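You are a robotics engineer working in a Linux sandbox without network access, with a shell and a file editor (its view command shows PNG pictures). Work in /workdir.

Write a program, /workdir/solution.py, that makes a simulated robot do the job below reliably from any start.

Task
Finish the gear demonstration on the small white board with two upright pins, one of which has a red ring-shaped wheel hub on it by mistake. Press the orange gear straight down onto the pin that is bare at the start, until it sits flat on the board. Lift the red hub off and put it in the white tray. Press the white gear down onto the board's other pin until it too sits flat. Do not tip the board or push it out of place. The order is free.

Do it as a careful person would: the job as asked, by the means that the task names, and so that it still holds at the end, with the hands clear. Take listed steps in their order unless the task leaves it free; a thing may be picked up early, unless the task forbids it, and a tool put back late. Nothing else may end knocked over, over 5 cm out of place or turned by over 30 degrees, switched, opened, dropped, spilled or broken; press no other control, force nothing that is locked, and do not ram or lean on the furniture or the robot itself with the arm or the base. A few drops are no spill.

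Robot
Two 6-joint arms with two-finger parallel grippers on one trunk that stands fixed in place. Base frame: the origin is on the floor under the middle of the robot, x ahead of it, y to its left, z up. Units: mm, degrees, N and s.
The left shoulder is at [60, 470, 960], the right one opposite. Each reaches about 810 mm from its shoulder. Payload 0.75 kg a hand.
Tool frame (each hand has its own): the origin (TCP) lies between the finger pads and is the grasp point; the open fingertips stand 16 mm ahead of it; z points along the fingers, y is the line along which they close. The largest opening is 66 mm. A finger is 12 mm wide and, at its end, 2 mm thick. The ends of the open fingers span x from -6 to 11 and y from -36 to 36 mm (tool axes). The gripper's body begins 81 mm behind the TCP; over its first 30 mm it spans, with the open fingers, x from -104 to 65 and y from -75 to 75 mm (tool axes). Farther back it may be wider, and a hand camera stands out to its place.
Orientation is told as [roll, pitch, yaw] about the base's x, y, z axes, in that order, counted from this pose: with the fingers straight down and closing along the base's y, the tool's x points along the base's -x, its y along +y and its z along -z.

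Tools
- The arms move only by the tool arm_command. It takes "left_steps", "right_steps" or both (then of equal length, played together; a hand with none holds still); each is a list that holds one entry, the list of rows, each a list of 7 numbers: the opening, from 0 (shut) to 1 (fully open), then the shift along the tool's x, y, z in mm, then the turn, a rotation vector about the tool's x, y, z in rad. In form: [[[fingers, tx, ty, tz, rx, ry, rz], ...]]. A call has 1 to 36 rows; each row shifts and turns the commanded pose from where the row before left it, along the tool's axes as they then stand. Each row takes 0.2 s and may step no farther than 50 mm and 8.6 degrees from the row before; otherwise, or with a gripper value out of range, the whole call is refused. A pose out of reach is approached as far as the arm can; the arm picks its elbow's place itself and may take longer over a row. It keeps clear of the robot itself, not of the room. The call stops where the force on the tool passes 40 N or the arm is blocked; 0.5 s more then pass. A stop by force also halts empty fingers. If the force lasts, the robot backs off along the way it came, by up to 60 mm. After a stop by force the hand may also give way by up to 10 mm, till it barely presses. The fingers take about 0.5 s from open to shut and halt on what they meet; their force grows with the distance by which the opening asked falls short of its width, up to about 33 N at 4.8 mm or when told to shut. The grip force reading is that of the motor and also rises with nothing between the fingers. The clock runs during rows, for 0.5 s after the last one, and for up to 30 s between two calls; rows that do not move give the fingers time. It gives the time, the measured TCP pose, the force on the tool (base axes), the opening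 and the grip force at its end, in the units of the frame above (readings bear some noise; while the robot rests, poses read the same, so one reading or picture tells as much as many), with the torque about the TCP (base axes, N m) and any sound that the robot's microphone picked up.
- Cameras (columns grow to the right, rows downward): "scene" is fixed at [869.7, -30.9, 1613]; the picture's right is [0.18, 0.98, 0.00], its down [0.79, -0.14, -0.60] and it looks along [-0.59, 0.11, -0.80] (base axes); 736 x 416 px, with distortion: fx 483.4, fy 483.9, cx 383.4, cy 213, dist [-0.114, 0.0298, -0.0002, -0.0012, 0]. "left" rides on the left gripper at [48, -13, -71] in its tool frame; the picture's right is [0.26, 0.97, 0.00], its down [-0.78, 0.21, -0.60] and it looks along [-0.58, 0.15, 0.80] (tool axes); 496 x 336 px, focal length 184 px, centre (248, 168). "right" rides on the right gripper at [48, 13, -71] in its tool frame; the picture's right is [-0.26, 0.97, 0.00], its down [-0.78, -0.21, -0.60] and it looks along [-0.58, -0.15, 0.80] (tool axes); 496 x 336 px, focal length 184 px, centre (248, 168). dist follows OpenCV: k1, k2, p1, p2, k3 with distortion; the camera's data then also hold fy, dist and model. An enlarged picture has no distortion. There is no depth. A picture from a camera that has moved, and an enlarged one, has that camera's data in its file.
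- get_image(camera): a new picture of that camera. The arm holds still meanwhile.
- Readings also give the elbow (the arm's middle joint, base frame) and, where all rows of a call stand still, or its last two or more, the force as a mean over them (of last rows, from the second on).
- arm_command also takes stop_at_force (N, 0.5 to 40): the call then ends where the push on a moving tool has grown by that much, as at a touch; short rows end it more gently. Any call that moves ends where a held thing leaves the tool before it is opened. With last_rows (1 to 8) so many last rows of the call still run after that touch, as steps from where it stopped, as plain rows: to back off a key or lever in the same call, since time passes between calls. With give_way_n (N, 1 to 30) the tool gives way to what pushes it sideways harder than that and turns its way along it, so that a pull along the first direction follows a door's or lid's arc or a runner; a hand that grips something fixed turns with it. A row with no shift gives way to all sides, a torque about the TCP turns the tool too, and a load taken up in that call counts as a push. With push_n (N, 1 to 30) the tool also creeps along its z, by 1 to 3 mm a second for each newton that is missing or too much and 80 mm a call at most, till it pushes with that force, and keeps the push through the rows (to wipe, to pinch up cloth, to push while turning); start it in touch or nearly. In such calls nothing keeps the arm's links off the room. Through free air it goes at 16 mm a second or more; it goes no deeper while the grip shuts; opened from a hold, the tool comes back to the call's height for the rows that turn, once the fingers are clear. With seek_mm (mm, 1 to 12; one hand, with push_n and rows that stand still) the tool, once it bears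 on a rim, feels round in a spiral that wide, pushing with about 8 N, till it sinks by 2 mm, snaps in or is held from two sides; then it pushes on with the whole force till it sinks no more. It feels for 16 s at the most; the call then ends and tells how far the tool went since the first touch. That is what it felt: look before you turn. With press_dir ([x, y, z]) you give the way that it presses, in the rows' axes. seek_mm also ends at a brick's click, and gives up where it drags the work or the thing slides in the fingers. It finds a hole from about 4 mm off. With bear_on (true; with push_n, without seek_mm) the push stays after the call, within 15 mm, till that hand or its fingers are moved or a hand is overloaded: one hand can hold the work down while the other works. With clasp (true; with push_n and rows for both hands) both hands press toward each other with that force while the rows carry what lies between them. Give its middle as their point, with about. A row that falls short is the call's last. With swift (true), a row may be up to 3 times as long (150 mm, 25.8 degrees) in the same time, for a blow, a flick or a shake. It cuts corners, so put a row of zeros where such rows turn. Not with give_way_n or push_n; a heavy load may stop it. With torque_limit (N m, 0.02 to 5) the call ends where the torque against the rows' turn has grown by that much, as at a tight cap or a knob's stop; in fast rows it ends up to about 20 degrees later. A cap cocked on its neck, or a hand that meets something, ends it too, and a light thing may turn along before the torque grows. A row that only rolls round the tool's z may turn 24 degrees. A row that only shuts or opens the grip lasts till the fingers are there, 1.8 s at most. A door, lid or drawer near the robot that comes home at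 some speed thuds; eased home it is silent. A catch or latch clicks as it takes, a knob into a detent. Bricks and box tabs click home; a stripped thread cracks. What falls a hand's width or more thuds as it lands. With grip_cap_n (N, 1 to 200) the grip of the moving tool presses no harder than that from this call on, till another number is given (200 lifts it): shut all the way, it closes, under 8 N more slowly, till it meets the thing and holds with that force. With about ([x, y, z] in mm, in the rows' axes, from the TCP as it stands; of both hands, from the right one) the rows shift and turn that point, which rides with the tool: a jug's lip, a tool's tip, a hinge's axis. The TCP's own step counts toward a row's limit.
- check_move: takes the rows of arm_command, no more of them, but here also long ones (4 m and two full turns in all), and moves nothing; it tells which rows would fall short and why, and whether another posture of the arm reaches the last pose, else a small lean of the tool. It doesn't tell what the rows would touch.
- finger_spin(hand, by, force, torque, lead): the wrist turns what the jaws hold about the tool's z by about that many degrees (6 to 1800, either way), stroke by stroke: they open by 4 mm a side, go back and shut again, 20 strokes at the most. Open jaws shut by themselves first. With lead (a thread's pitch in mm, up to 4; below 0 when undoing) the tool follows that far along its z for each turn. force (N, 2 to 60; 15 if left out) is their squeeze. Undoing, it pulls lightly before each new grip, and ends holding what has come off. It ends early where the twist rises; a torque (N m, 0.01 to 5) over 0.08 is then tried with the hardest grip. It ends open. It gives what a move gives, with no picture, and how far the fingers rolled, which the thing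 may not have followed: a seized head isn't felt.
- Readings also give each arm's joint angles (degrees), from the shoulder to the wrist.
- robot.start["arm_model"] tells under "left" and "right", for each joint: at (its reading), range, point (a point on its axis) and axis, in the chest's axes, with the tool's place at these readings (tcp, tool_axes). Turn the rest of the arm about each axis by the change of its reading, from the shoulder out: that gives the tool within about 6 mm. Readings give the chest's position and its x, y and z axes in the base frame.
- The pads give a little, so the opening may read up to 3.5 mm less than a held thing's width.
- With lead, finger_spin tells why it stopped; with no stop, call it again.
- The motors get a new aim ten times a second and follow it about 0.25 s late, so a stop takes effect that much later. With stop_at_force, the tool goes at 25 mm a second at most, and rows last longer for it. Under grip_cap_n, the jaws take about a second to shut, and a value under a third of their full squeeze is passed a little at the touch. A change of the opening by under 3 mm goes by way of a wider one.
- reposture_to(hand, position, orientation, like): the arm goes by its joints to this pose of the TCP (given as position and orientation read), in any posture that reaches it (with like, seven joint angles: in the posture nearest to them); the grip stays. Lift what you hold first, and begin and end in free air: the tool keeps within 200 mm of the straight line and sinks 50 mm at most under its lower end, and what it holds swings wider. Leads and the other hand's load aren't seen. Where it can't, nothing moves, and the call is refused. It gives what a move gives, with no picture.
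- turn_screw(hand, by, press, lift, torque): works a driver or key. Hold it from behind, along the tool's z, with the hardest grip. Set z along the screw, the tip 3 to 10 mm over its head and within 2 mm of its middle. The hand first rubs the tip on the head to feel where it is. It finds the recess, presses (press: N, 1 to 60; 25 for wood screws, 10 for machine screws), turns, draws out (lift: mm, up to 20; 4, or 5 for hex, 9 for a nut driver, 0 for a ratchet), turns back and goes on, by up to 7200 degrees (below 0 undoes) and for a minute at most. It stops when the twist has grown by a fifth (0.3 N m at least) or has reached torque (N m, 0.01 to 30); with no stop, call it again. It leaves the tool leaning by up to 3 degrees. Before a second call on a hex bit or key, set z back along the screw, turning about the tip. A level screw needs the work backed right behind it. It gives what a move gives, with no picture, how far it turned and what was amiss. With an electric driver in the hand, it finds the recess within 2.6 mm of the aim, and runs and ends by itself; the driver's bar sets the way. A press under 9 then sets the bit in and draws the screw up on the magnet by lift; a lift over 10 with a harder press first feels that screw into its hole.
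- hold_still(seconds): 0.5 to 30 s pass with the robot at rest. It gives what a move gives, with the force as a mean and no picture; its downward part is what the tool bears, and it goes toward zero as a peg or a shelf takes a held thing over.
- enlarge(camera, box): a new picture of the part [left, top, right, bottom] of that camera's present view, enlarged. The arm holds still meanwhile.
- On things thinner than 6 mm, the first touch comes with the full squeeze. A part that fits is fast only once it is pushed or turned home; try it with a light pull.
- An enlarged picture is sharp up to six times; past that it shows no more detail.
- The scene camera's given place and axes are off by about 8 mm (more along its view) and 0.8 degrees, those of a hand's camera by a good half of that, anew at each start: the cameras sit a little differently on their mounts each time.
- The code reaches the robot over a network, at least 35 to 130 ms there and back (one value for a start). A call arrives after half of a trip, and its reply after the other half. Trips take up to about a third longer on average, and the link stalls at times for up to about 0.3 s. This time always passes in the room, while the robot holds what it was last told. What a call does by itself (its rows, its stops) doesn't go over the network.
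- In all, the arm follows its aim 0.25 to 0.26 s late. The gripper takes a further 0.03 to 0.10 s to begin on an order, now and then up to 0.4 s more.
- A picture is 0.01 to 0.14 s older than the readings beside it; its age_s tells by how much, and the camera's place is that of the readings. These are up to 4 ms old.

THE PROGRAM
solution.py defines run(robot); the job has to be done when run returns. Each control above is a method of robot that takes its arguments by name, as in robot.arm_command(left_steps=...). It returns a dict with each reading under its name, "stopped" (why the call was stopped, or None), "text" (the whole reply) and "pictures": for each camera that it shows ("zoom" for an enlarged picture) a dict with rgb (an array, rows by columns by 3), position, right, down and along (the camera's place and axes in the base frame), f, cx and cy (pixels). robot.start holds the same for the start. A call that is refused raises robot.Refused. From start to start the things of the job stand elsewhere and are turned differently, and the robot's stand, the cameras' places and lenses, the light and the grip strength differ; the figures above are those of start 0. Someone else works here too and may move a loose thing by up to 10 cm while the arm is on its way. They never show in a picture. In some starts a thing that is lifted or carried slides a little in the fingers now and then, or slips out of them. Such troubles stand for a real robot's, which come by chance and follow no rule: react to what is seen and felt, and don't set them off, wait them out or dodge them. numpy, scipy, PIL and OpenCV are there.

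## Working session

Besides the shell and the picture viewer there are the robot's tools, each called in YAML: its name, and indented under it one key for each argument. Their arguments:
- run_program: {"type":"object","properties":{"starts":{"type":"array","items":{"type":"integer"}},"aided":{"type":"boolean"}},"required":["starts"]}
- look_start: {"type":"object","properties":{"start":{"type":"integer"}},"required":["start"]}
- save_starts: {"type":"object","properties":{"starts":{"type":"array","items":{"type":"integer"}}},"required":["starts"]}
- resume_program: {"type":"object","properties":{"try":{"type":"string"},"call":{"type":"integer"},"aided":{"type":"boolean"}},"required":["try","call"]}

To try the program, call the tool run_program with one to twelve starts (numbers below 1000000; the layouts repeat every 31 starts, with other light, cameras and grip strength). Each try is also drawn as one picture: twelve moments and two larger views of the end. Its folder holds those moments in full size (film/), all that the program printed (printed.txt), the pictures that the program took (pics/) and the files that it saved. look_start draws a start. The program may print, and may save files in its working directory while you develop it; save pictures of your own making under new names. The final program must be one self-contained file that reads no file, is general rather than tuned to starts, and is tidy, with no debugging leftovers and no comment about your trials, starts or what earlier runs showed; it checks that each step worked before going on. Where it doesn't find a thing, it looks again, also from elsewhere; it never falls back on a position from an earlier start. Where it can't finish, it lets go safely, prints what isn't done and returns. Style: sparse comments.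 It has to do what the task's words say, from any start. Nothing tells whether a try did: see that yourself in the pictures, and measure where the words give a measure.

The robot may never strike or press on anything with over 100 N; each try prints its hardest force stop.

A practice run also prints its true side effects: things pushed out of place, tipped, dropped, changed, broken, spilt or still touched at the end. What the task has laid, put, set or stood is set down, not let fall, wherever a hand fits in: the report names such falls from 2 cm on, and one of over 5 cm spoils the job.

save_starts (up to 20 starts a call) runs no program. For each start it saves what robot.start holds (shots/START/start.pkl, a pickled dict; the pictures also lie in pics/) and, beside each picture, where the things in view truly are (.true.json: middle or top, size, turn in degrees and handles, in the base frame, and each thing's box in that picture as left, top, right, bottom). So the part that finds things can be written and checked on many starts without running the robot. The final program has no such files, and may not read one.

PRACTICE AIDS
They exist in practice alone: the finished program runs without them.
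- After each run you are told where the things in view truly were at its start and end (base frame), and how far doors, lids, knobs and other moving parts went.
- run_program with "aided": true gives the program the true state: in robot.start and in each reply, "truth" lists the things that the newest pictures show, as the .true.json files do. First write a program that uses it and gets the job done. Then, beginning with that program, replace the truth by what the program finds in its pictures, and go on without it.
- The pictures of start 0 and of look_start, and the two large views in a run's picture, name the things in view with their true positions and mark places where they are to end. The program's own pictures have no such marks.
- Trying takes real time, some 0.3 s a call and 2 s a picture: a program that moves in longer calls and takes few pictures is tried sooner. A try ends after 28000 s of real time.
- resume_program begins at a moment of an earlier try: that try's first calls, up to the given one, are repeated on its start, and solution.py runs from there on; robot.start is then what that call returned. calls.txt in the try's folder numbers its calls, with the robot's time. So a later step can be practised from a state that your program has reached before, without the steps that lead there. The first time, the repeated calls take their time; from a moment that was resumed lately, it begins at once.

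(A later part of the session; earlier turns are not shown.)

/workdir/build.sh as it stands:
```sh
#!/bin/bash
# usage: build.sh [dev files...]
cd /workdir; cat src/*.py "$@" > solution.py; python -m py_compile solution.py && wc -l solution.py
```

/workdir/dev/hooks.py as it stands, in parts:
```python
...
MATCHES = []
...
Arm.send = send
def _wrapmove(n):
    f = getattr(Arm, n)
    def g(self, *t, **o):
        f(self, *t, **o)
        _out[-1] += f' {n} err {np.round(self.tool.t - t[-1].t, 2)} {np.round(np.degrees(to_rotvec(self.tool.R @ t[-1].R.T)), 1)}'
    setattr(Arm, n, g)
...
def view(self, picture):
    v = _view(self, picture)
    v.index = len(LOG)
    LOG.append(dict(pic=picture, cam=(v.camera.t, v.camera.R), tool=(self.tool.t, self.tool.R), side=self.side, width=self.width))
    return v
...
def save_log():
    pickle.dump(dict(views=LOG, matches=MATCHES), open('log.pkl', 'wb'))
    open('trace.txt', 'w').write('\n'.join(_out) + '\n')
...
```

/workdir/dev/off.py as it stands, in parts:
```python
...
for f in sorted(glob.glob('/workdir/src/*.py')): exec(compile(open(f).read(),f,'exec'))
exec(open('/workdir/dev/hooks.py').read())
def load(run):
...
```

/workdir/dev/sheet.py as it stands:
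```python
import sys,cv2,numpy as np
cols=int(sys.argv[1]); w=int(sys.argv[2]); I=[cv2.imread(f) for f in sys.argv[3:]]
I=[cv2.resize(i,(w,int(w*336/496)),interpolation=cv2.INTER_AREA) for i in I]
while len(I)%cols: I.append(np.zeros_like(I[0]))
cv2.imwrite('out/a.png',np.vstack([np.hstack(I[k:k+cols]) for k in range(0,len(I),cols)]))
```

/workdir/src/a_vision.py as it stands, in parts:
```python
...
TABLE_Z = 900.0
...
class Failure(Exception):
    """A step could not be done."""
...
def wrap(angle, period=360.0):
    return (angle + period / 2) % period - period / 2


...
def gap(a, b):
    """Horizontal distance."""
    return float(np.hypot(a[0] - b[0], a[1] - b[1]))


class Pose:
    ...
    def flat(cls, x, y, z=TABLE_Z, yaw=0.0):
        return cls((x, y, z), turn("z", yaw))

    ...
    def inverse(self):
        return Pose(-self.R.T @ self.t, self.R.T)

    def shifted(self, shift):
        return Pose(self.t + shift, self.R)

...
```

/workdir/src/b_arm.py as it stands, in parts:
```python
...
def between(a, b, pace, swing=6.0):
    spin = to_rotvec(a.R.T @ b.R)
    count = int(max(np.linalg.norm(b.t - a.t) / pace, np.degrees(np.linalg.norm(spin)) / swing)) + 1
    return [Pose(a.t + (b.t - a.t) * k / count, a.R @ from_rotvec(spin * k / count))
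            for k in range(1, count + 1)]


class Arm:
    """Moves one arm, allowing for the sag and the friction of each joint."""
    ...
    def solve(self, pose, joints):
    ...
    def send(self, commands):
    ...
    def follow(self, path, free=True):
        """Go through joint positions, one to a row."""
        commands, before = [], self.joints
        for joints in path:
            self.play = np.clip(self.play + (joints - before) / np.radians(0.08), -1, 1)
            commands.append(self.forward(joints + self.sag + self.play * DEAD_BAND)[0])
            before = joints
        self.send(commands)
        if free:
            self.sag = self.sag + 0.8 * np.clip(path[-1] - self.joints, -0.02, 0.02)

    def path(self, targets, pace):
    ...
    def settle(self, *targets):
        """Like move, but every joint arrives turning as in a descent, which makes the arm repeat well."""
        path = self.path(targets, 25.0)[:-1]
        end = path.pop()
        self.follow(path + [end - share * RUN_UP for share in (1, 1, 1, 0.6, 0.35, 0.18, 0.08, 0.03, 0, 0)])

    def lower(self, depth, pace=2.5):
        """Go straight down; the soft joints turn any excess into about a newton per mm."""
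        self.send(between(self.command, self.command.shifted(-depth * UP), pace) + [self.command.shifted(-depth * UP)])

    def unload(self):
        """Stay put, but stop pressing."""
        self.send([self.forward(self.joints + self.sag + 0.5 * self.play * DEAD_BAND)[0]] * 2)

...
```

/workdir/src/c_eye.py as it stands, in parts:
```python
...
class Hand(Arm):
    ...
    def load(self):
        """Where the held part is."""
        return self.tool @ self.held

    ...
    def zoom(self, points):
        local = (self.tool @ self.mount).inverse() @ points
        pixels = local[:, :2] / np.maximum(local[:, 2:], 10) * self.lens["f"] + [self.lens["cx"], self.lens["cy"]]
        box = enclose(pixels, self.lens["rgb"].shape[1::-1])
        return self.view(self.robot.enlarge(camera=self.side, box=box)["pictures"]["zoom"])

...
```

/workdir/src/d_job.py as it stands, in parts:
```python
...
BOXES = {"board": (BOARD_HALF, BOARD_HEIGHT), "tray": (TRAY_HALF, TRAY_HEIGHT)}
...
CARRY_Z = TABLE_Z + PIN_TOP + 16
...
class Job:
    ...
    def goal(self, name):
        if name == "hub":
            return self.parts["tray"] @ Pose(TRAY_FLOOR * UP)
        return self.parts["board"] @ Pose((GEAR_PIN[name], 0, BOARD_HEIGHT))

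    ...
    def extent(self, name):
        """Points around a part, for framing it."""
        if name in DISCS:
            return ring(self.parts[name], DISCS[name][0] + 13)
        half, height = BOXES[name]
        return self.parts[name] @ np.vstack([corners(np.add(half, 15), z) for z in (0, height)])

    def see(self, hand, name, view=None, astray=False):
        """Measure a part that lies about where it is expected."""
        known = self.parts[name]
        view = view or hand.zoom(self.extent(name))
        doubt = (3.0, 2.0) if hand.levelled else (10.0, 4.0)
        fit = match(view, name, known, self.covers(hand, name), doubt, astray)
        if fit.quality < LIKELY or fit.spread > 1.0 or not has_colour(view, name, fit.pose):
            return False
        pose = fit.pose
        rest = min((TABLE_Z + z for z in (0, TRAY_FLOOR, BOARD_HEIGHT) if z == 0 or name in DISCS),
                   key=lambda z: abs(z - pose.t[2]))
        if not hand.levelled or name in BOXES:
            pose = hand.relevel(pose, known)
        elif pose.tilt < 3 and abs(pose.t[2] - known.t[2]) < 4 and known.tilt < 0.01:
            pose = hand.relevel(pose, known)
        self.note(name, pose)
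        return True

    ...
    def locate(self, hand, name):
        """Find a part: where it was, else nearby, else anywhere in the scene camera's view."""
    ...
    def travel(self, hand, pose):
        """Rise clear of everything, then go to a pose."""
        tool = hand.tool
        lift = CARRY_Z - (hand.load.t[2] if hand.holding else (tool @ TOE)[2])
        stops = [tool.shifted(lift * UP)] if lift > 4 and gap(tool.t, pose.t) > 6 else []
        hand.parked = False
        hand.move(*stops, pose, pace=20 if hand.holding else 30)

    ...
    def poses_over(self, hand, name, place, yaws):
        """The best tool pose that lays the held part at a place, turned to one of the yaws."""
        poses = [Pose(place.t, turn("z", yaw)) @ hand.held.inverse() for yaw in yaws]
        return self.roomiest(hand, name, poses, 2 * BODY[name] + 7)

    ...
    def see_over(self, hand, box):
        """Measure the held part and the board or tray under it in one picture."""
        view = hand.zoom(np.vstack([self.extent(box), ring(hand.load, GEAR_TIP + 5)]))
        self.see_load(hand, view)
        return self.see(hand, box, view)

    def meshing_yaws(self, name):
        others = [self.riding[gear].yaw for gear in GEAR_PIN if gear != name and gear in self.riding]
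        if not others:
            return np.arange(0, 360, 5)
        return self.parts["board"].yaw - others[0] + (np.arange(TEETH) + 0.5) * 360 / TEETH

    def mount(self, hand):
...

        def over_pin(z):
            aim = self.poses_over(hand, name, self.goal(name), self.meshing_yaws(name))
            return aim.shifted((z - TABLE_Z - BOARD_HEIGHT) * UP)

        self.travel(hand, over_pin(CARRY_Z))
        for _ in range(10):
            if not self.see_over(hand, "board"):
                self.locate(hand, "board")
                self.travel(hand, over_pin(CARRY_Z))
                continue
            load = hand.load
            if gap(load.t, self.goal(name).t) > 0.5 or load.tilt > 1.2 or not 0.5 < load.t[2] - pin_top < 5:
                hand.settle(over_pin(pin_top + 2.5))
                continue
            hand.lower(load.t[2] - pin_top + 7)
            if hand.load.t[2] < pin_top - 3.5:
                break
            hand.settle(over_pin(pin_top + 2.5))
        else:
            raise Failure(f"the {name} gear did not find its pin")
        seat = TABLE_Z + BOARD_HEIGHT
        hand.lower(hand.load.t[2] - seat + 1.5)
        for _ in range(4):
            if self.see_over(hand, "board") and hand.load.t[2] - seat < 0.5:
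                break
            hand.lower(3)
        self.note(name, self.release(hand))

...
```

```bash
cd /workdir; head -215 runs/009_start0/trace.txt | cut -c1-175
```

```text
   2.0      l n7 tool [ 318.9  399.6 1091.9] cmd-read [-0.9  0.9  6.7] F [ 9.3 -4.3  7.7] w 65.7 move err [-1.9  -0.32  1.9 ] [-0.1 -0.7  0. ]
   4.6      r n10 tool [ 318.8 -399.2 1093. ] cmd-read [-0.8 -1.7  5.6] F [12.9  5.6  8.7] w 65.9 move err [-2.    1.12  3.  ] [ 0.1 -0.6  0.1]
   4.6 OVERVIEW ['board', 'tray', 'orange', 'white', 'hub']
   4.6   spot board True [565.5 172.  900. ] yaw 0.0 tilt 0.00 [0.98 0.59 0.58]
   4.6   spot tray True [552.  -66.5 900. ] yaw 0.0 tilt 0.00 [1.   0.54 0.53]
   4.6   spot orange True [471.33  87.   900.  ] yaw 0.0 tilt 0.00 [1.   0.48 0.31]
   4.6   spot white True [427.5 256.  900. ] yaw 0.0 tilt 0.00 [1.   0.62 0.53]
   4.6   spot hub True [589. 173. 908.] yaw 0.0 tilt 0.00 [1.   0.32 0.31]
   4.6 BRING orange
   4.6 LOCATE left board
  11.3      l n12 tool [ 542.5  187.8 1020. ] cmd-read [ 0.8 -3.4 11.8] F [-19.8  12.9  -8.9] w 65.7 move err [  0.62   1.88 -10.68] [ 0.7  1.1 -0.2]
  11.3 calibrate left True [ 0.34 -1.81 -5.03]
  11.3   #1 board q 0.91 s 0.15 [556.08 179.62 893.11] yaw -1.5 tilt 5.63 d [-9.4  7.6 -6.9] 0.5s
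  11.3 LOCATE left orange
  14.1      l n6 tool [462.4  95.9 974. ] cmd-read [-0.  -3.4  7.7] F [-0.2  1.1  3.4] w 65.7 move err [ 0.72 -0.08 -3.54] [ 0.   0.1 -0.1]
  14.1   #2 orange q 1.00 s 0.13 [475.17  94.35 899.89] yaw -13.5 tilt 0.28 d [ 3.8  7.3 -0.1] 0.4s
  14.1   in_place orange False [-60.88 -85.76  -8.  ] yaw -11.9 tilt 0.00
  14.1 PICK left orange 15
  17.4      l n11 tool [475.5  94.5 934.6] cmd-read [ 0.1 -3.5  7.7] F [-1.1  1.4  3.3] w 62.1 settle err [ 0.51 -0.37 -0.63] [-0.  -0.1  0.1]
  17.4   #3 orange q 0.98 s 0.10 [475.46  95.02 900.81] yaw -13.2 tilt 0.02 d [0.3 0.3 0.8] 0.0s
  19.1      l n5 tool [474.9  94.4 922. ] cmd-read [ 0.7 -3.4  7.4] F [ 2.3 -2.4  5.7] w 62.1
  20.1      l n2 tool [474.6  94.4 921.1] cmd-read [ 1.  -3.4  7.5] F [-1.2  2.3  4.3] w 62.1
  21.9      l n5 tool [475.   94.6 920.9] cmd-read [ 0.6 -3.6  7.7] F [-10.7  10.5   0.5] w 48.3
  23.9      l n7 tool [474.4  94.5 960.3] cmd-read [ 1.  -2.5 33.4] F [ 0.2  0.4 -8.4] w 48.4 move err [-0.6 -0.1 -2.8] [0.6 0.7 0.3]
  23.9   #4 orange q 0.96 s 0.11 [474.84  95.26 939.95] yaw -12.7 tilt 0.84 d [-0.1 -0.5  1. ] 0.0s
  23.9 MOUNT left
  26.1      l n7 tool [537.3 178.2 962.1] cmd-read [ 3.3 -0.5 15.2] F [-10.2   5.3  -3.8] w 48.4 move err [-0.29 -0.36  0.03] [-0.3 -0.1 -0.4]
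  26.1   #5 orange q 0.87 s 0.17 [538.14 178.59 941.75] yaw -5.4 tilt 0.25 d [ 0. -0. -0.] 0.0s
  26.1   #6 board q 0.99 s 0.07 [568.09 177.42 900.56] yaw -1.4 tilt 0.39 d [-0.2 -0.6  0.6] 0.0s
  26.1   OVER board True load-goal [ 0.12  0.19 33.26] tilt 0.25 held [ 4.7   0.59 19.56] rise 3.6 [-2.57 -4.69  0.6 ]
  28.9      l n10 tool [538.2 179.5 951.3] cmd-read [ 0.3 -4.   7.1] F [ 2.8 -1.6  5.8] w 48.4 settle err [0.94 1.17 2.72] [ 0.1 -0.5  0.1]
  28.9   #7 orange q 0.90 s 0.17 [539.34 179.89 931.32] yaw -5.0 tilt 0.58 d [ 0. -0.  0.] 0.0s
  28.9   #8 board q 0.96 s 0.06 [567.82 178.26 900.15] yaw -1.2 tilt 0.17 d [-0.1  0.4  0.2] 0.0s
  28.9   OVER board True load-goal [ 1.51  1.1  23.19] tilt 0.53 held [ 4.67  0.6  19.56] rise 3.5 [-2.42 -4.73  0.57]
  31.7      l n10 tool [537.2 179.  947.6] cmd-read [ 0.4 -4.2  8.7] F [-4.7  4.3  1.6] w 48.8 settle err [ 0.15  0.44 -1.01] [-0. -0.  0.]
  31.7   #9 orange q 0.89 s 0.16 [538.13 179.32 927.35] yaw -5.0 tilt 0.10 d [-0.  -0.1  0. ] 0.0s
  31.7   #10 board q 0.96 s 0.06 [567.73 178.06 900.08] yaw -1.2 tilt 0.06 d [-0.  -0.1  0.1] 0.0s
  31.7   OVER board True load-goal [ 0.38  0.65 19.28] tilt 0.04 held [ 4.66  0.52 19.55] rise 3.4 [-2.36 -4.75  0.56]
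  34.5      l n10 tool [537.9 177.5 950.1] cmd-read [-0.4 -3.1  6.9] F [ 3.9 -0.4  4.9] w 48.8 settle err [ 0.85 -1.03  1.53] [-0.3 -0.1  0.1]
  34.5   #11 orange q 0.90 s 0.15 [538.56 177.66 929.67] yaw -4.9 tilt 0.26 d [-0.  0. -0.] 0.0s
  34.5   #12 board q 0.96 s 0.06 [567.93 177.93 899.96] yaw -1.2 tilt 0.06 d [ 0.2 -0.1 -0. ] 0.0s
  34.5   OVER board True load-goal [ 0.66 -0.93 21.71] tilt 0.20 held [ 4.68  0.54 19.56] rise 3.5 [-2.41 -4.71  0.57]
  37.3      l n10 tool [536.2 178.1 948.1] cmd-read [ 0.8 -2.9  7.8] F [ 4.7 -1.3  6.2] w 48.8 settle err [-1.03 -0.38 -0.54] [0.3 0.1 0.2]
  37.3   #13 orange q 0.92 s 0.17 [537.   178.54 927.74] yaw -4.8 tilt 0.30 d [ 0. -0. -0.] 0.0s
  37.3   #14 board q 0.95 s 0.06 [567.57 178.17 899.94] yaw -1.2 tilt 0.09 d [-0.3  0.2 -0.1] 0.0s
  37.3   OVER board True load-goal [-0.61 -0.25 19.76] tilt 0.23 held [ 4.68  0.54 19.59] rise 3.5 [-2.4  -4.8   0.57]
  40.1      l n10 tool [537.2 179.7 948.9] cmd-read [ 0.3 -4.1  7.4] F [ 3.2 -0.9  4.9] w 48.8 settle err [0.27 1.08 0.26] [ 0.  -0.3 -0.1]
  40.1   #15 orange q 0.91 s 0.16 [537.72 180.01 928.3 ] yaw -5.1 tilt 0.37 d [ 0. -0.  0.] 0.0s
  40.1   #16 board q 0.95 s 0.06 [567.37 178.04 899.64] yaw -1.2 tilt 0.09 d [-0.3 -0.1 -0.4] 0.0s
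  40.1   OVER board True load-goal [ 0.33  1.32 20.66] tilt 0.39 held [ 4.67  0.55 19.58] rise 3.9 [-2.48 -4.74  0.58]
  42.9      l n10 tool [536.6 178.5 948.5] cmd-read [ 0.4 -3.8  7.6] F [ 2.4 -0.8  5.8] w 48.8 settle err [-0.07 -0.09 -0.16] [-0.3  0.1  0.1]
  42.9   #17 orange q 0.91 s 0.16 [537.02 178.79 927.96] yaw -5.0 tilt 0.27 d [ 0. -0. -0.] 0.0s
  42.9   #18 board q 0.96 s 0.06 [567.65 178.17 900.5 ] yaw -1.2 tilt 0.10 d [0.3 0.1 0.5] 0.0s
  42.9   OVER board True load-goal [-0.6  -0.04 19.51] tilt 0.28 held [ 4.63  0.53 19.6 ] rise 3.4 [-2.45 -4.65  0.57]
  45.7      l n10 tool [536.6 178.9 948.4] cmd-read [ 0.7 -4.   7.8] F [-0.6  0.9  3.4] w 48.8 settle err [-0.28  0.19 -0.22] [ 0.3  0.  -0.1]
  45.7   #19 orange q 0.88 s 0.16 [537.39 179.4  928.11] yaw -5.1 tilt 0.35 d [-0.  0.  0.] 0.0s
  45.7   #20 board q 0.96 s 0.06 [567.64 178.17 899.93] yaw -1.3 tilt 0.01 d [ 0.1 -0.  -0.1] 0.1s
  45.7   OVER board True load-goal [-0.27  0.56 20.19] tilt 0.36 held [ 4.65  0.52 19.57] rise 3.5 [-2.45 -4.65  0.58]
  48.6      l n10 tool [537.  177.9 949.2] cmd-read [ 0.6 -3.1  7.2] F [ 3.1 -0.9  5.1] w 48.8 settle err [ 0.06 -0.81  0.58] [-0.  -0.1 -0.1]
  48.6   #21 orange q 0.91 s 0.16 [537.85 178.22 928.63] yaw -5.1 tilt 0.13 d [-0.  0.  0.] 0.0s
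  48.6   #22 board q 0.95 s 0.06 [567.66 178.16 899.89] yaw -1.2 tilt 0.15 d [ 0.  -0.  -0.1] 0.1s
  48.6   OVER board True load-goal [ 0.18 -0.49 20.72] tilt 0.23 held [ 4.7   0.54 19.53] rise 3.6 [-2.36 -4.76  0.56]
  51.5      l n10 tool [537.3 179.3 947.9] cmd-read [ 0.3 -4.1  8. ] F [ 3.4 -1.2  5. ] w 48.8 settle err [ 0.28  0.8  -0.71] [-0.1  0.2  0. ]
  51.5   #23 orange q 0.91 s 0.16 [537.74 179.71 927.56] yaw -5.0 tilt 0.11 d [ 0. -0. -0.] 0.0s
  51.5   #24 board q 0.96 s 0.06 [567.5  178.23 900.21] yaw -1.2 tilt 0.14 d [-0.2  0.2  0.2] 0.1s
  51.5   OVER board True load-goal [ 0.21  0.77 19.34] tilt 0.05 held [ 4.65  0.53 19.58] rise 3.4 [-2.48 -4.7   0.58]
  54.5      l n10 tool [536.7 178.3 949.3] cmd-read [ 0.5 -3.4  7.3] F [ 2.9 -1.4  5.7] w 48.8 settle err [-0.12 -0.55  0.63] [-0.1 -0.2  0.1]
  54.5 !! FAIL in mount the orange gear did not find its pin
  54.5 LET_GO left
  54.5 SET_DOWN left [432.98 153.5  900.  ] yaw 0.0 tilt 0.00
  57.0      l n9 tool [433.9 154.6 961.5] cmd-read [-0.6 -3.3 22.9] F [ 15.  -11.2   2.1] w 48.8 move err [ 1.63  1.18 -0.67] [0.1 0.  0.1]
  57.0   #25 orange q 0.91 s 0.11 [434.13 154.61 941.03] yaw -9.9 tilt 0.29 d [-0.1  0.   0. ] 0.0s
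  59.1      l n7 tool [432.4 151.8 927.7] cmd-read [ 0.4 -2.1  5.7] F [ 1.3 -2.7  4.8] w 48.8 move err [ 0.13 -1.58  1.55] [-0.1  0.1 -0.2]
  60.5      l n4 tool [432.2 152.1 921.2] cmd-read [ 0.6 -2.4  5.2] F [ 1.6 -0.9  4.7] w 48.8
  61.6      l n3 tool [432.4 152.2 919.6] cmd-read [ 0.4 -2.5  3.8] F [ 5.9 -3.6 13.5] w 48.8
  62.8      l n3 tool [432.5 152.2 919.6] cmd-read [ 0.3 -2.5  0.8] F [ 4.6 -2.1 14.6] w 48.8
  62.8 RELEASE left
  63.8      l n2 tool [432.4 152.1 919.5] cmd-read [ 1.5 -4.  12.5] F [-5.8  6.4 -1.3] w 48.8
  65.4      l n4 tool [432.3 151.7 919.7] cmd-read [ 1.6 -3.6 12.3] F [-4.1  3.5 -1.6] w 57.6
  67.0      l n5 tool [431.9 151.5 941.8] cmd-read [ 2.2 -4.7 27.9] F [ 1.2 -1.  -8.3] w 57.6 move err [-0.4 -0.2  0.1] [ 0.   0.2 -0. ]
  68.5      l n4 tool [431.9 151.2 942.4] cmd-read [ 2.2 -4.4 27.3] F [ 3.  -1.3 -6.6] w 66.0
  69.5      l n2 tool [431.5 151.5 961.6] cmd-read [ 1.6 -4.2 28. ] F [ 1.1  0.7 -8.2] w 66.0 move err [-0.4   0.3   0.08] [-0.   0.1 -0. ]
  69.5 LOCATE left orange
  70.5      l n2 tool [426.3 156.1 980.2] cmd-read [ 3.3 -2.2 10.1] F [-13.3  10.3  -4.4] w 66.0 move err [-1.17 -1.18  2.26] [-0.2 -0.3 -0.3]
  70.5   #26 orange q 0.99 s 0.11 [431.59 151.86 899.75] yaw -10.6 tilt 0.24 d [-1.7 -0.5 -0.3] 0.0s
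  70.5   in_place orange False [-105.04  -29.6    -8.  ] yaw -9.4 tilt 0.00
  70.5 PICK left orange 10
  73.5      l n11 tool [433.2 151.  933.6] cmd-read [ 0.3 -3.8  6.2] F [ 1.8 -1.   4.8] w 62.1 settle err [ 0.56  0.   -1.07] [0.1 0.1 0.6]
  73.5   #27 orange q 1.00 s 0.09 [432.07 152.22 900.49] yaw -10.3 tilt 0.09 d [0.2 0.6 0.5] 0.0s
  75.2      l n5 tool [432.7 150.3 921. ] cmd-read [ 0.8 -3.1  6.2] F [ 2.5 -1.4  4.6] w 62.1
  77.0      l n5 tool [432.6 149.8 920.7] cmd-read [ 0.9 -2.6  6.5] F [ 2.8 -3.   7.6] w 48.5
  79.0      l n7 tool [432.4 149.6 962.1] cmd-read [ 1.6 -3.  27.7] F [-0.2  0.1 -8.5] w 48.5 move err [-0.2 -0.2 -0.9] [ 0.1  0.2 -0. ]
  79.0   #28 orange q 0.91 s 0.10 [431.63 151.39 941.96] yaw -10.6 tilt 0.20 d [-0.1 -0.7  0.8] 0.0s
  79.0 MOUNT left
  81.2      l n7 tool [538.4 178.9 963.7] cmd-read [ 2.9 -0.5 11.2] F [-22.1  13.2  -6.7] w 48.5 move err [0.03 0.96 1.53] [ 0.4 -0.4 -0.2]
  81.2   #29 orange q 0.93 s 0.14 [537.67 180.36 943.07] yaw -0.2 tilt 0.83 d [ 0.1 -0.  -0. ] 0.0s
  81.2   #30 board q 1.00 s 0.08 [567.86 177.71 900.97] yaw -1.7 tilt 0.11 d [ 0.3 -0.6  1. ] 0.0s
  81.2   OVER board True load-goal [-0.18  1.79 34.15] tilt 0.72 held [ 4.61  0.56 19.7 ] rise 2.2 [-2.37 -4.96  0.57]
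  84.0      l n10 tool [539.6 177.2 947.2] cmd-read [-0.7 -3.9  7.8] F [ 4.  -1.4  6. ] w 48.5 settle err [ 1.03 -0.31 -1.53] [-0.5 -0.   0. ]
  84.0   #31 orange q 0.94 s 0.15 [538.75 178.31 926.65] yaw 0.0 tilt 0.35 d [-0.  0. -0.] 0.0s
  84.0   #32 board q 0.97 s 0.06 [567.61 177.76 900.15] yaw -1.6 tilt 0.04 d [-0.1  0.1  0.2] 0.1s
  84.0   OVER board True load-goal [ 1.15 -0.25 18.51] tilt 0.33 held [ 4.65  0.56 19.71] rise 2.0 [-2.38 -4.92  0.57]
  86.8      l n10 tool [537.8 177.5 948.3] cmd-read [ 0.1 -3.9  7.9] F [ 1.6 -1.2  5.4] w 48.5 settle err [-0.63 -0.09 -0.38] [0.1 0.1 0.1]
  86.8   #33 orange q 0.93 s 0.16 [536.85 178.78 927.72] yaw 0.1 tilt 0.22 d [ 0. -0.  0.] 0.0s
  86.8   #34 board q 0.98 s 0.06 [567.49 177.82 899.88] yaw -1.6 tilt 0.03 d [-0.1  0.  -0.1] 0.1s
  86.8   OVER board True load-goal [-0.66  0.07 19.82] tilt 0.21 held [ 4.63  0.54 19.71] rise 2.1 [-2.41 -4.93  0.58]
  89.7      l n10 tool [538.8 178.  949.2] cmd-read [-0.4 -4.2  7.3] F [ 3.  -1.1  5.4] w 48.5 settle err [0.46 0.31 0.53] [-0.2 -0.1  0.2]
  89.7   #35 orange q 0.96 s 0.15 [538.03 179.28 928.77] yaw 0.2 tilt 0.09 d [-0.  0.  0.] 0.0s
  89.7   #36 board q 0.96 s 0.06 [567.49 177.9  900.09] yaw -1.6 tilt 0.04 d [-0.   0.1  0.1] 0.1s
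  89.7   OVER board True load-goal [ 0.53  0.55 20.69] tilt 0.09 held [ 4.64  0.56 19.67] rise 2.1 [-2.37 -4.92  0.57]
  92.5      l n10 tool [538.2 178.4 948.6] cmd-read [-0.3 -4.8  7.5] F [-2.   2.4  2.7] w 48.5 settle err [-0.09  0.67 -0.12] [ 0.   0.1 -0.2]
  92.5   #37 orange q 0.92 s 0.15 [537.3  179.7  927.93] yaw -0.2 tilt 0.12 d [0. 0. 0.] 0.0s
  92.5   #38 board q 0.99 s 0.06 [567.48 177.83 900.01] yaw -1.6 tilt 0.07 d [ 0.  -0.1  0. ] 0.1s
  92.5   OVER board True load-goal [-0.21  0.98 19.93] tilt 0.18 held [ 4.64  0.58 19.66] rise 2.1 [-2.42 -4.87  0.58]
  95.3      l n10 tool [538.6 177.5 949. ] cmd-read [-0.6 -4.5  7.2] F [ 3.5 -0.9  6.5] w 48.5 settle err [ 0.3  -0.22  0.29] [ 0.2 -0.2 -0.1]
  95.3   #39 orange q 0.92 s 0.15 [537.56 178.77 928.66] yaw -0.1 tilt 0.26 d [ 0. -0. -0.] 0.0s
  95.3   #40 board q 0.98 s 0.06 [567.5  177.83 900.01] yaw -1.6 tilt 0.15 d [ 0. -0.  0.] 0.1s
  95.3   OVER board True load-goal [ 0.08  0.17 20.68] tilt 0.15 held [ 4.63  0.55 19.69] rise 2.1 [-2.27 -4.89  0.56]
  97.2      l n5 tool [537.6 177.4 939.4] cmd-read [ 0.4 -4.4  7.1] F [ 3.5 -1.4  5.9] w 48.5
  99.2      l n7 tool [538.5 176.3 927.2] cmd-read [-0.5 -3.3  6.6] F [12.2 -5.6 12.2] w 48.5
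  99.2   #41 orange q 0.90 s 0.16 [537.6  177.59 906.92] yaw 0.0 tilt 0.16 d [-0.  0.  0.] 0.0s
  99.2   #42 board q 0.96 s 0.06 [567.09 177.93 899.76] yaw -1.4 tilt 0.02 d [-0.4  0.2 -0.2] 0.1s
  99.2   OVER board True load-goal [ 0.53 -1.04 -0.85] tilt 0.18 held [ 4.65  0.58 19.66] rise 2.3 [-2.27 -4.91  0.56]
  99.2 RELEASE left
 100.4      l n2 tool [538.1 176.1 927.6] cmd-read [ 1.1 -3.4 12.7] F [ 1.9 -1.6  3.3] w 48.5
 102.0      l n4 tool [538.2 175.9 927.6] cmd-read [ 1.  -3.2 12.7] F [-10.2   6.5   0.4] w 57.5
 103.5      l n5 tool [537.  174.9 948.6] cmd-read [ 1.  -3.4 31.2] F [ 3.3 -1.3 -5.9] w 57.5 move err [-1.2 -1.  -1. ] [0.2 0.8 0.1]
 103.5   in_place orange True [ 0.53 -1.04 -0.85] yaw 1.4 tilt 0.18
 103.5 CHECK left orange
 105.3      l n6 tool [ 534.7  197.1 1026.8] cmd-read [-0.7  1.8 26.9] F [ 18.  -11.5   5.4] w 65.6 move err [ 0.03  0.51 -1.59] [ 0.4 -0.1 -0.3]
 105.3   #43 board q 0.92 s 0.10 [566.93 177.77 896.73] yaw -1.4 tilt 0.13 d [-0.2 -0.2 -3.3] 0.1s
 105.3   #44 orange q 0.94 s 0.19 [537.04 177.15 902.98] yaw 0.1 tilt 0.34 d [-0.7 -0.2 -4.2] 0.0s
 105.3   in_place orange True [-0.14 -1.22 -5.02] yaw 1.5 tilt 0.34
 105.3 BRING hub
 105.3 LOCATE left hub
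 107.0      l n4 tool [568.5 189.6 977.7] cmd-read [ 3.  -1.1  7.8] F [-0.1 -1.   4.5] w 65.6 move err [-1.29  0.04  2.33] [-0.4 -0.2 -0.2]
 107.0   #45 hub q 0.96 s 0.19 [596.94 174.74 906.32] yaw -1.7 tilt 0.32 d [ 6.2 -3.3 -1.7] 0.1s
 107.0   in_place hub False [ 44.58 241.08   5.  ] yaw -1.7 tilt 0.00
 107.0 PICK left hub 25
 110.0      l n11 tool [595.1 176.4 944.4] cmd-read [ 0.5 -4.5  8.1] F [ 3.6 -1.8  5.6] w 65.6 settle err [0.92 0.5  0.34] [-0.1 -0.2  0.3]
 110.0   #46 hub q 0.94 s 0.12 [596.99 175.34 908.9 ] yaw -2.2 tilt 0.06 d [0.4 0.8 0.9] 0.0s
 111.8      l n5 tool [595.1 175.7 930.2] cmd-read [ 0.5 -3.8  8.2] F [ 4.2 -1.8  5.8] w 65.6
 113.5      l n5 tool [594.9 175.3 929.8] cmd-read [ 0.7 -3.4  8.6] F [-5.1  3.6  3.5] w 51.0
 115.3      l n6 tool [593.9 175.5 958.7] cmd-read [ 1.8 -3.2 38.4] F [ 0.6  1.1 -7.5] w 51.0 move err [-1.   0.2 -5.5] [0.3 0.8 0.1]
 115.3   #47 hub q 0.99 s 0.13 [595.65 174.88 936.85] yaw -2.3 tilt 0.82 d [ 0.  -0.2  0.8] 0.0s
 115.3 SET_DOWN left [452.98  53.5  900.  ] yaw 0.0 tilt 0.00
 118.7      l n13 tool [452.9  55.1 962.8] cmd-read [-0.6 -3.7 30.7] F [ 15.7 -15.9   0.8] w 51.0 move err [ 1.51  0.51 -0.63] [ 0.2 -0.2  0.3]
 118.7   #48 hub q 1.00 s 0.11 [454.47  54.38 941.07] yaw -19.8 tilt 0.36 d [ 0. -0. -0.] 0.0s
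 120.9      l n7 tool [450.3  52.  932.5] cmd-read [ 0.7 -3.   7.5] F [ 2.6 -1.9  5.3] w 51.0 move err [-1.09 -2.61  5.07] [-0.3  0.  -0.4]
 122.2      l n4 tool [449.8  52.3 924.4] cmd-read [ 1.2 -3.3  8.6] F [-2.1  1.7  3. ] w 51.0
 123.4      l n3 tool [450.9  51.2 922.3] cmd-read [ 0.1 -2.2  6.7] F [ 6.5 -7.2 10.9] w 51.2
 124.6      l n3 tool [451.6  50.4 922.4] cmd-read [-0.6 -1.4  3.6] F [ 4.2 -4.4 10.2] w 50.8
 124.6 RELEASE left
 125.6      l n2 tool [451.4  50.1 922.3] cmd-read [ 1.2 -5.1 18.6] F [-6.5  8.  -3.5] w 50.8
 127.2      l n4 tool [451.1  49.6 922.5] cmd-read [ 1.5 -4.6 18.4] F [-1.5  4.  -1.1] w 58.8
 128.7      l n5 tool [450.5  47.6 946.1] cmd-read [ 1.6 -3.5 34.7] F [ 1.  -0.1 -7.7] w 58.8 move err [-0.6 -2.   1.6] [-0.3  0.4 -0.3]
 128.7   in_place hub False [-98.59 115.48  -3.  ] yaw -20.5 tilt 0.00
 130.6      l n6 tool [ 433.8   68.8 1042.1] cmd-read [-1.3  0.9 31.4] F [ 0.1  0.6 -8.1] w 65.7 move err [0.83 1.36 2.16] [ 0.2 -0.2  0.3]
 133.2      l n10 tool [ 317.1  399.2 1094.9] cmd-read [-2.3  2.6  7. ] F [10.4 -3.3  5.7] w 65.7 move err [-3.7  -0.72  4.88] [-0.2 -1.2 -0.4]
 133.2 LOCATE right tray
 136.4      r n13 tool [ 510.6 -105.3 1013.6] cmd-read [ 2.3  5.4 10.1] F [-17.5 -14.2  -5.3] w 65.9 move err [ 2.25 -2.98 -7.53] [-0.3  0.5 -0.1]
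 136.4 calibrate right True [-0.93  2.37  1.26]
 136.4   #49 tray q 0.98 s 0.08 [553.38 -69.56 900.1 ] yaw -3.1 tilt 2.07 d [ 1.4 -3.1  0.1] 0.5s
 136.4 LOCATE right hub
 139.3      r n7 tool [436.3  25.4 970.3] cmd-read [-0.1  4.4 10.5] F [-17.1 -21.4  -5.1] w 65.9 move err [ 0.39 -0.49 -3.17] [-0.4  0.3 -0.1]
 139.3   #50 hub q 0.95 s 0.11 [445.12  35.97 899.95] yaw -20.5 tilt 0.09 d [ -8.3 -13.   -0. ] 0.4s
 139.3   in_place hub False [-115.85  103.01   -3.  ] yaw -17.4 tilt 0.00
 139.3 PICK right hub 30
 142.7      r n11 tool [442.1  33.8 935.6] cmd-read [0.  2.3 4.7] F [3.8 4.4 7.1] w 65.9 settle err [-0.73  1.   -0.63] [ 0.1 -0.1 -0.3]
 142.7   #51 hub q 0.94 s 0.10 [444.89  36.29 899.79] yaw -20.5 tilt 0.09 d [-0.3  0.3 -0.2] 0.0s
 144.4      r n5 tool [442.1  34.2 922.1] cmd-read [0.  1.9 4.8] F [3.  4.7 6.7] w 65.9
 146.1      r n5 tool [441.4  34.6 921.9] cmd-read [0.7 1.5 5. ] F [-2.2 -1.6  5.9] w 50.6
 148.2      r n7 tool [441.   33.1 953.2] cmd-read [ 1.2  3.1 41. ] F [  0.7  -0.5 -10.1] w 50.6 move err [ -0.4  -1.5 -10.9] [-1.2  0.6  0.2]
 148.2   #52 hub q 0.98 s 0.11 [442.78  35.17 931.87] yaw -20.8 tilt 1.29 d [-0.3  0.5  0.5] 0.0s
 148.2 PUT_IN_TRAY right
 151.1      r n11 tool [552.3 -75.8 972.4] cmd-read [ 3.2  2.  13.1] F [-20.3 -15.2  -6.9] w 50.6 move err [ 0.07 -0.75  5.82] [ 0.5 -0.3 -0. ]
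 151.1   #53 hub q 0.96 s 0.36 [555.68 -73.31 950.56] yaw -34.8 tilt 0.87 d [ 0.7  0.4 -0.6] 0.0s
 151.1   #54 tray q 1.00 s 3.02 [550.2  -70.76 900.68] yaw -3.1 tilt 0.10 d [-5.1  2.4  0.7] 0.0s
 151.1   OVER tray False load-goal [ 0.37 -0.09 47.56] tilt 0.87 held [ 7.36 -0.52 21.35] rise 0.5 [ 1.9   0.31 -1.07]
 151.1 LOCATE right tray
 152.3      r n2 tool [551.9 -75.5 989.9] cmd-read [ 2.   0.5 28.2] F [-10.9  -9.4  -8.5] w 50.6 move err [-0.19  0.29  0.67] [-0.1  0.1  0.1]
 152.3   #55 tray q 1.00 s 2.10 [550.2  -70.89 900.64] yaw -2.9 tilt 0.05 d [-5.1  2.3  0.6] 0.0s
 152.3   spot tray True [550.82 -70.2  900.  ] yaw 0.0 tilt 0.00 [0.76 0.67 0.55]
 154.2      r n2 tool [548.7 -71.9 983.1] cmd-read [-1.7  1.7 34.1] F [24.6 21.6  3.7] w 50.6 move err [ 1.06  0.89 -6.13] [ 0.2  0.2 -0.1]
 154.2   #56 tray q 1.00 s 1.88 [550.14 -70.94 900.61] yaw -3.0 tilt 0.17 d [-0.7 -0.7  0.6] 0.0s
 154.2   spot tray True [550.82 -70.2  900.  ] yaw 0.0 tilt 0.00 [0.77 0.71 0.58]
 156.0      r n2 tool [548.1 -73.9 989. ] cmd-read [-1.   1.8 38.6] F [-3.3 -2.8 -9.8] w 50.6 move err [ 0.44 -1.12 -0.23] [-0.5  0.2 -0.1]
 156.0   #57 tray q 1.00 s 1.97 [550.37 -71.17 900.67] yaw -3.0 tilt 0.18 d [-0.4 -1.   0.7] 0.4s
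 156.0 OVERVIEW ['tray']
 156.0   spot tray True [552.  -66.5 900. ] yaw 0.0 tilt 0.00 [0.98 0.59 0.56]
 159.1      r n2 tool [547.8 -68.8 996.9] cmd-read [ 0.6  3.7 11.2] F [-23.8 -19.1  -8.1] w 50.6 move err [-1.15  0.21  7.68] [ 0.5 -0.2  0. ]
 159.1   #58 tray q 0.99 s 1.68 [554.44 -69.14 898.29] yaw -2.4 tilt 0.69 d [ 2.4 -2.6 -1.7] 0.0s
 159.1   spot tray True [550.8 -71.  900. ] yaw 0.0 tilt 0.00 [0.78 0.64 0.52]
 161.0      r n2 tool [548.7 -73.6 981.4] cmd-read [ 0.3 -0.3 34.7] F [25.6 20.5  3.3] w 50.6 move err [ 1.05 -0.04 -7.83] [-0.2 -0.1  0.3]
 161.0   #59 tray q 1.00 s 2.06 [550.22 -71.03 900.63] yaw -3.0 tilt 0.17 d [-0.6 -0.   0.6] 0.0s
 161.0   spot tray True [583.8  -68.75 900.  ] yaw 0.0 tilt 0.00 [0.79 0.7  0.5 ]
 163.0      r n3 tool [575.1 -75.6 996.9] cmd-read [ 3.2  1.  11.5] F [-27.5 -19.9  -8.8] w 50.6 move err [-1.52 -1.35  7.67] [ 0.2 -0.3 -0.1]
 163.0   #60 tray q 1.00 s 1.69 [554.48 -69.7  900.66] yaw -3.0 tilt 0.21 d [-29.3  -1.    0.7] 0.4s
 163.0 OVERVIEW ['tray']
 163.0   spot tray True [552.  -66.5 900. ] yaw 0.0 tilt 0.00 [0.98 0.59 0.53]
 166.4      r n3 tool [560.8 -55.3 990. ] cmd-read [-1.3  2.1 26.3] F [20.8 17.1  6.2] w 50.6 move err [0.32 1.46 0.77] [ 0.2 -0.2  0.2]
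 166.4   spot tray True [550.57 -70.7  900.  ] yaw 0.0 tilt 0.00 [0.72 0.59 0.55]
 168.2      r n3 tool [547.6 -72.2 981.2] cmd-read [ 0.8 -1.2 34.7] F [25.9 21.5  4. ] w 50.6 move err [ 0.26  1.13 -8.03] [-0.5  0.4  0.1]
 168.2   #61 tray q 1.00 s 1.96 [549.91 -71.16 900.68] yaw -3.0 tilt 0.24 d [-0.7 -0.5  0.7] 0.0s
 168.2   spot tray True [581.17 -68.9  900.  ] yaw 0.0 tilt 0.00 [0.8  0.63 0.5 ]
 170.3      r n3 tool [572.8 -76.2 996.8] cmd-read [ 3.   1.4 11.5] F [-27.1 -20.4  -8.8] w 50.6 move err [-1.22 -1.8   7.57] [ 0.6 -0.2 -0.4]
 170.3   #62 tray q 1.00 s 1.77 [554.41 -69.96 900.6 ] yaw -3.0 tilt 0.09 d [-26.8  -1.1   0.6] 0.4s
 172.7      r n6 tool [ 623.7 -145.4  991.9] cmd-read [ 2.5  1.1 11.3] F [-6.8 -3.8  1.3] w 50.6 move err [ 1.96 -0.13  2.67] [-0.  -0.5  0.4]
 172.7   spot tray True [556.52 -66.   900.  ] yaw -10.0 tilt 0.00 [0.75 0.63 0.56]
 175.2      r n7 tool [552.9 -67.7 980.4] cmd-read [-1.6  1.9 34.2] F [21.6 17.4  1.8] w 50.6 move err [-0.32  0.98 -8.84] [-0.2  0.9 -0.4]
 175.2   #63 tray q 1.00 s 1.63 [550.38 -70.96 900.69] yaw -3.0 tilt 0.12 d [-6.1 -5.   0.7] 0.1s
 175.2   spot tray True [587.02 -69.5  900.  ] yaw 0.0 tilt 0.00 [0.77 0.73 0.47]
 177.5      r n3 tool [574.1 -79.5 995.3] cmd-read [ 3.7  0.8 12. ] F [-26.8 -18.7  -8.3] w 50.6 move err [-1.74 -1.5   6.07] [ 0.1 -0.7  0.1]
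 177.5   #64 tray q 1.00 s 2.00 [555.03 -70.05 900.43] yaw -2.9 tilt 0.18 d [-32.   -0.5   0.4] 0.3s
 179.9      r n7 tool [483.3  -4.8 982.6] cmd-read [-1.7  1.6 34.2] F [22.7 24.4  3.8] w 50.6 move err [ 0.79  1.48 -6.63] [-0.3  0.6 -0.1]
```

```bash
cd /workdir; R=runs/009_start0; python dev/sheet.py 3 496 $R/fit001.jpg $R/fit042.jpg $R/fit043.jpg $R/fit044.jpg $R/fit046.jpg $R/fit047.jpg $R/fit049.jpg $R/fit054.jpg $R/fit055.jpg
```

```text
(no output)
```

View /workdir/out/a.png

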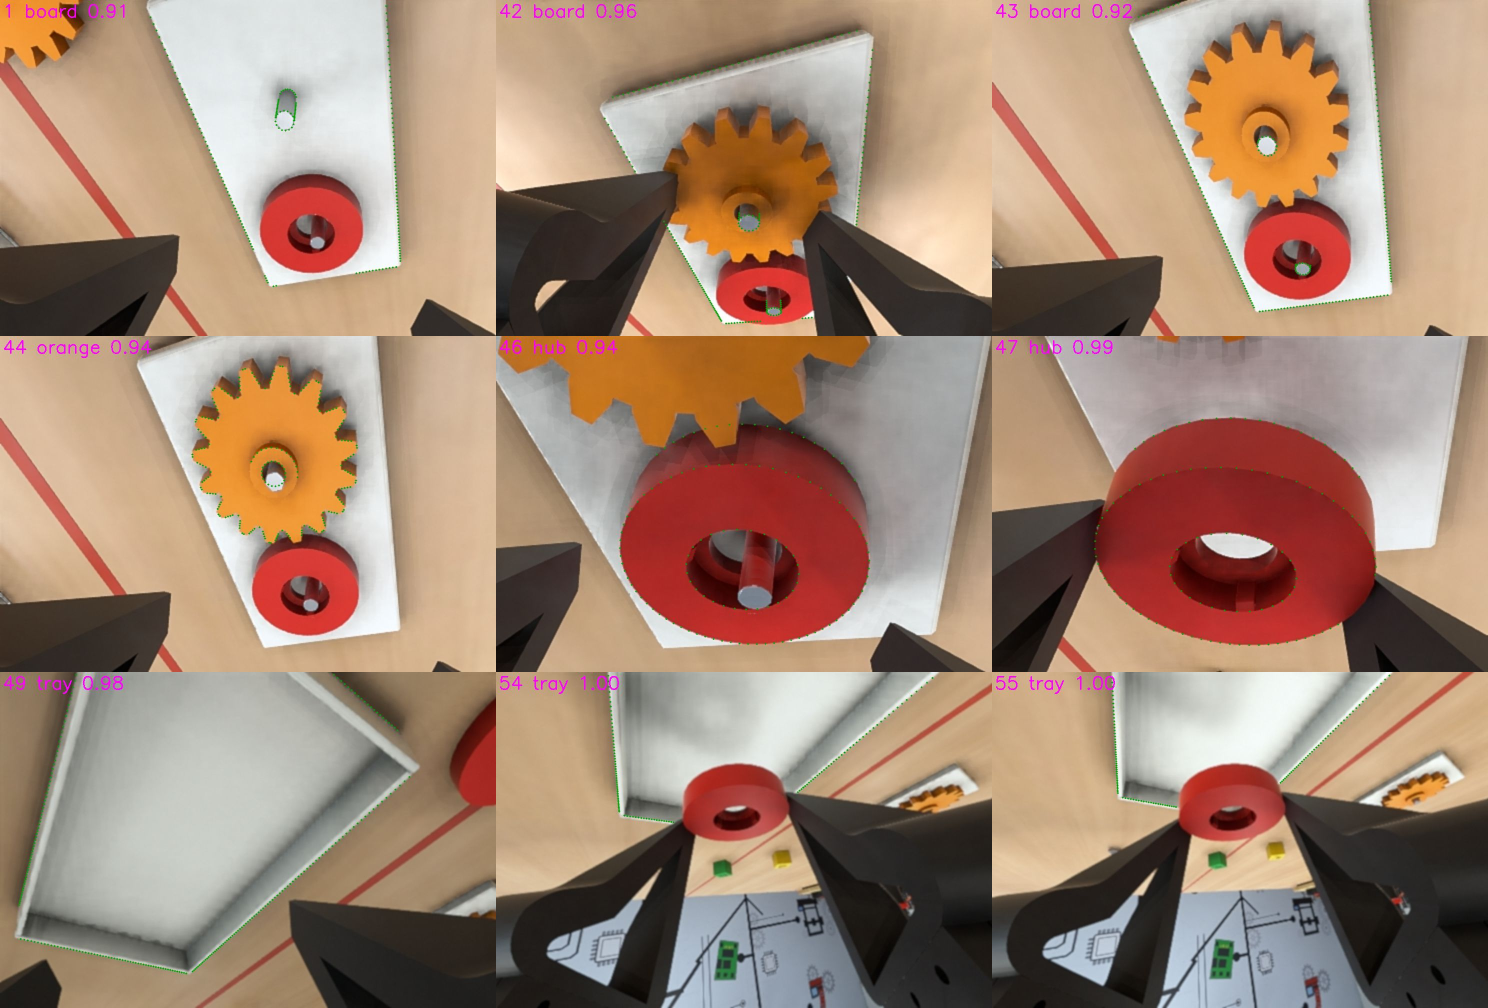

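```bash
cd /workdir; python - <<'EOF'
s=open('src/b_arm.py').read()
s=s.replace('''        self.send(commands)
        if free:
            self.sag = self.sag + 0.8 * np.clip(path[-1] - self.joints, -0.02, 0.02)
''','''        start = self.read
        self.send(commands)
        if free:
            gain = 0.9 if np.linalg.norm(self.read.t - start.t) > 5 else 0.45
            self.sag = self.sag + gain * np.clip(path[-1] - self.joints, -0.02, 0.02)
''')
a=s.index('    def lower'); b=s.index('    def unload')
s=s[:a]+'''    def lower(self, depth, pace=2.5, aside=(0, 0)):
        """Go down; the soft joints turn any excess into about a newton per mm."""
        end = self.command.shifted([*aside, -depth])
        self.send([pose.shifted([*(end.t - pose.t)[:2], 0]) for pose in between(self.command, end, pace)] + [end])

'''+s[b:]
open('src/b_arm.py','w').write(s)
s=open('src/d_job.py').read()
s=s.replace('''        view = view or hand.zoom(self.extent(name))
''','''        view = view or hand.zoom(self.extent(name))
        view.camera = hand.tool @ hand.mount
''')
s=s.replace("fit.spread > 1.0 or","fit.spread > (5.0 if name == \"tray\" else 1.0) or")
a=s.index('        rest = min('); b=s.index('        if not hand.levelled or name in BOXES')
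s=s[:a]+s[b:]
a=s.index('        def over_pin(z)'); b=s.index('        seat = TABLE_Z')
s=s[:a]+'''        def over_pin(z):
            return Pose.flat(*self.goal(name).t[:2], z, yaw) @ hand.held.inverse()

        yaw = None
        for _ in range(25):
            if yaw is None:
                yaw = (self.poses_over(hand, name, self.goal(name), self.meshing_yaws(name)) @ hand.held).yaw
                self.travel(hand, over_pin(CARRY_Z))
            before = self.parts["board"]
            if not self.see_over(hand, "board"):
                self.locate(hand, "board")
                yaw = None
                continue
            if gap(before.t, self.parts["board"].t) > 8 or abs(wrap(before.yaw - self.parts["board"].yaw)) > 2:
                yaw = None
                continue
            miss, height = (self.goal(name).t - hand.load.t)[:2], hand.load.t[2] - pin_top
            if np.hypot(*miss) < 0.85 and hand.load.tilt < 1.2 and 0 < height < 5:
                hand.lower(height + 5.5, aside=miss)
                if hand.load.t[2] < pin_top - 2.5:
                    break
            hand.settle(over_pin(pin_top + 2.5))
        else:
            raise Failure(f"the {name} gear did not find its pin")
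'''+s[b:]
s=s.replace("hand.lower(hand.load.t[2] - seat + 1.5)","hand.lower(hand.load.t[2] - seat + 1.5, aside=(self.goal(name).t - hand.load.t)[:2])")
open('src/d_job.py','w').write(s)
s=open('dev/hooks.py').read()
s=s.replace('''def _wrapmove(n):''','''LAGS = []
_follow = Arm.follow
def follow(self, path, free=True):
    _follow(self, path, free)
    if free: LAGS.append((self.side, self.joints.copy(), self.solve(self.command, self.joints) - self.joints, self.play.copy(), path[-1] - self.joints))
Arm.follow = follow
def _wrapmove(n):''').replace("matches=MATCHES)","matches=MATCHES, lags=LAGS)")
open('dev/hooks.py','w').write(s)
EOF
./build.sh dev/hooks.py
```

```text
1199 solution.py
```

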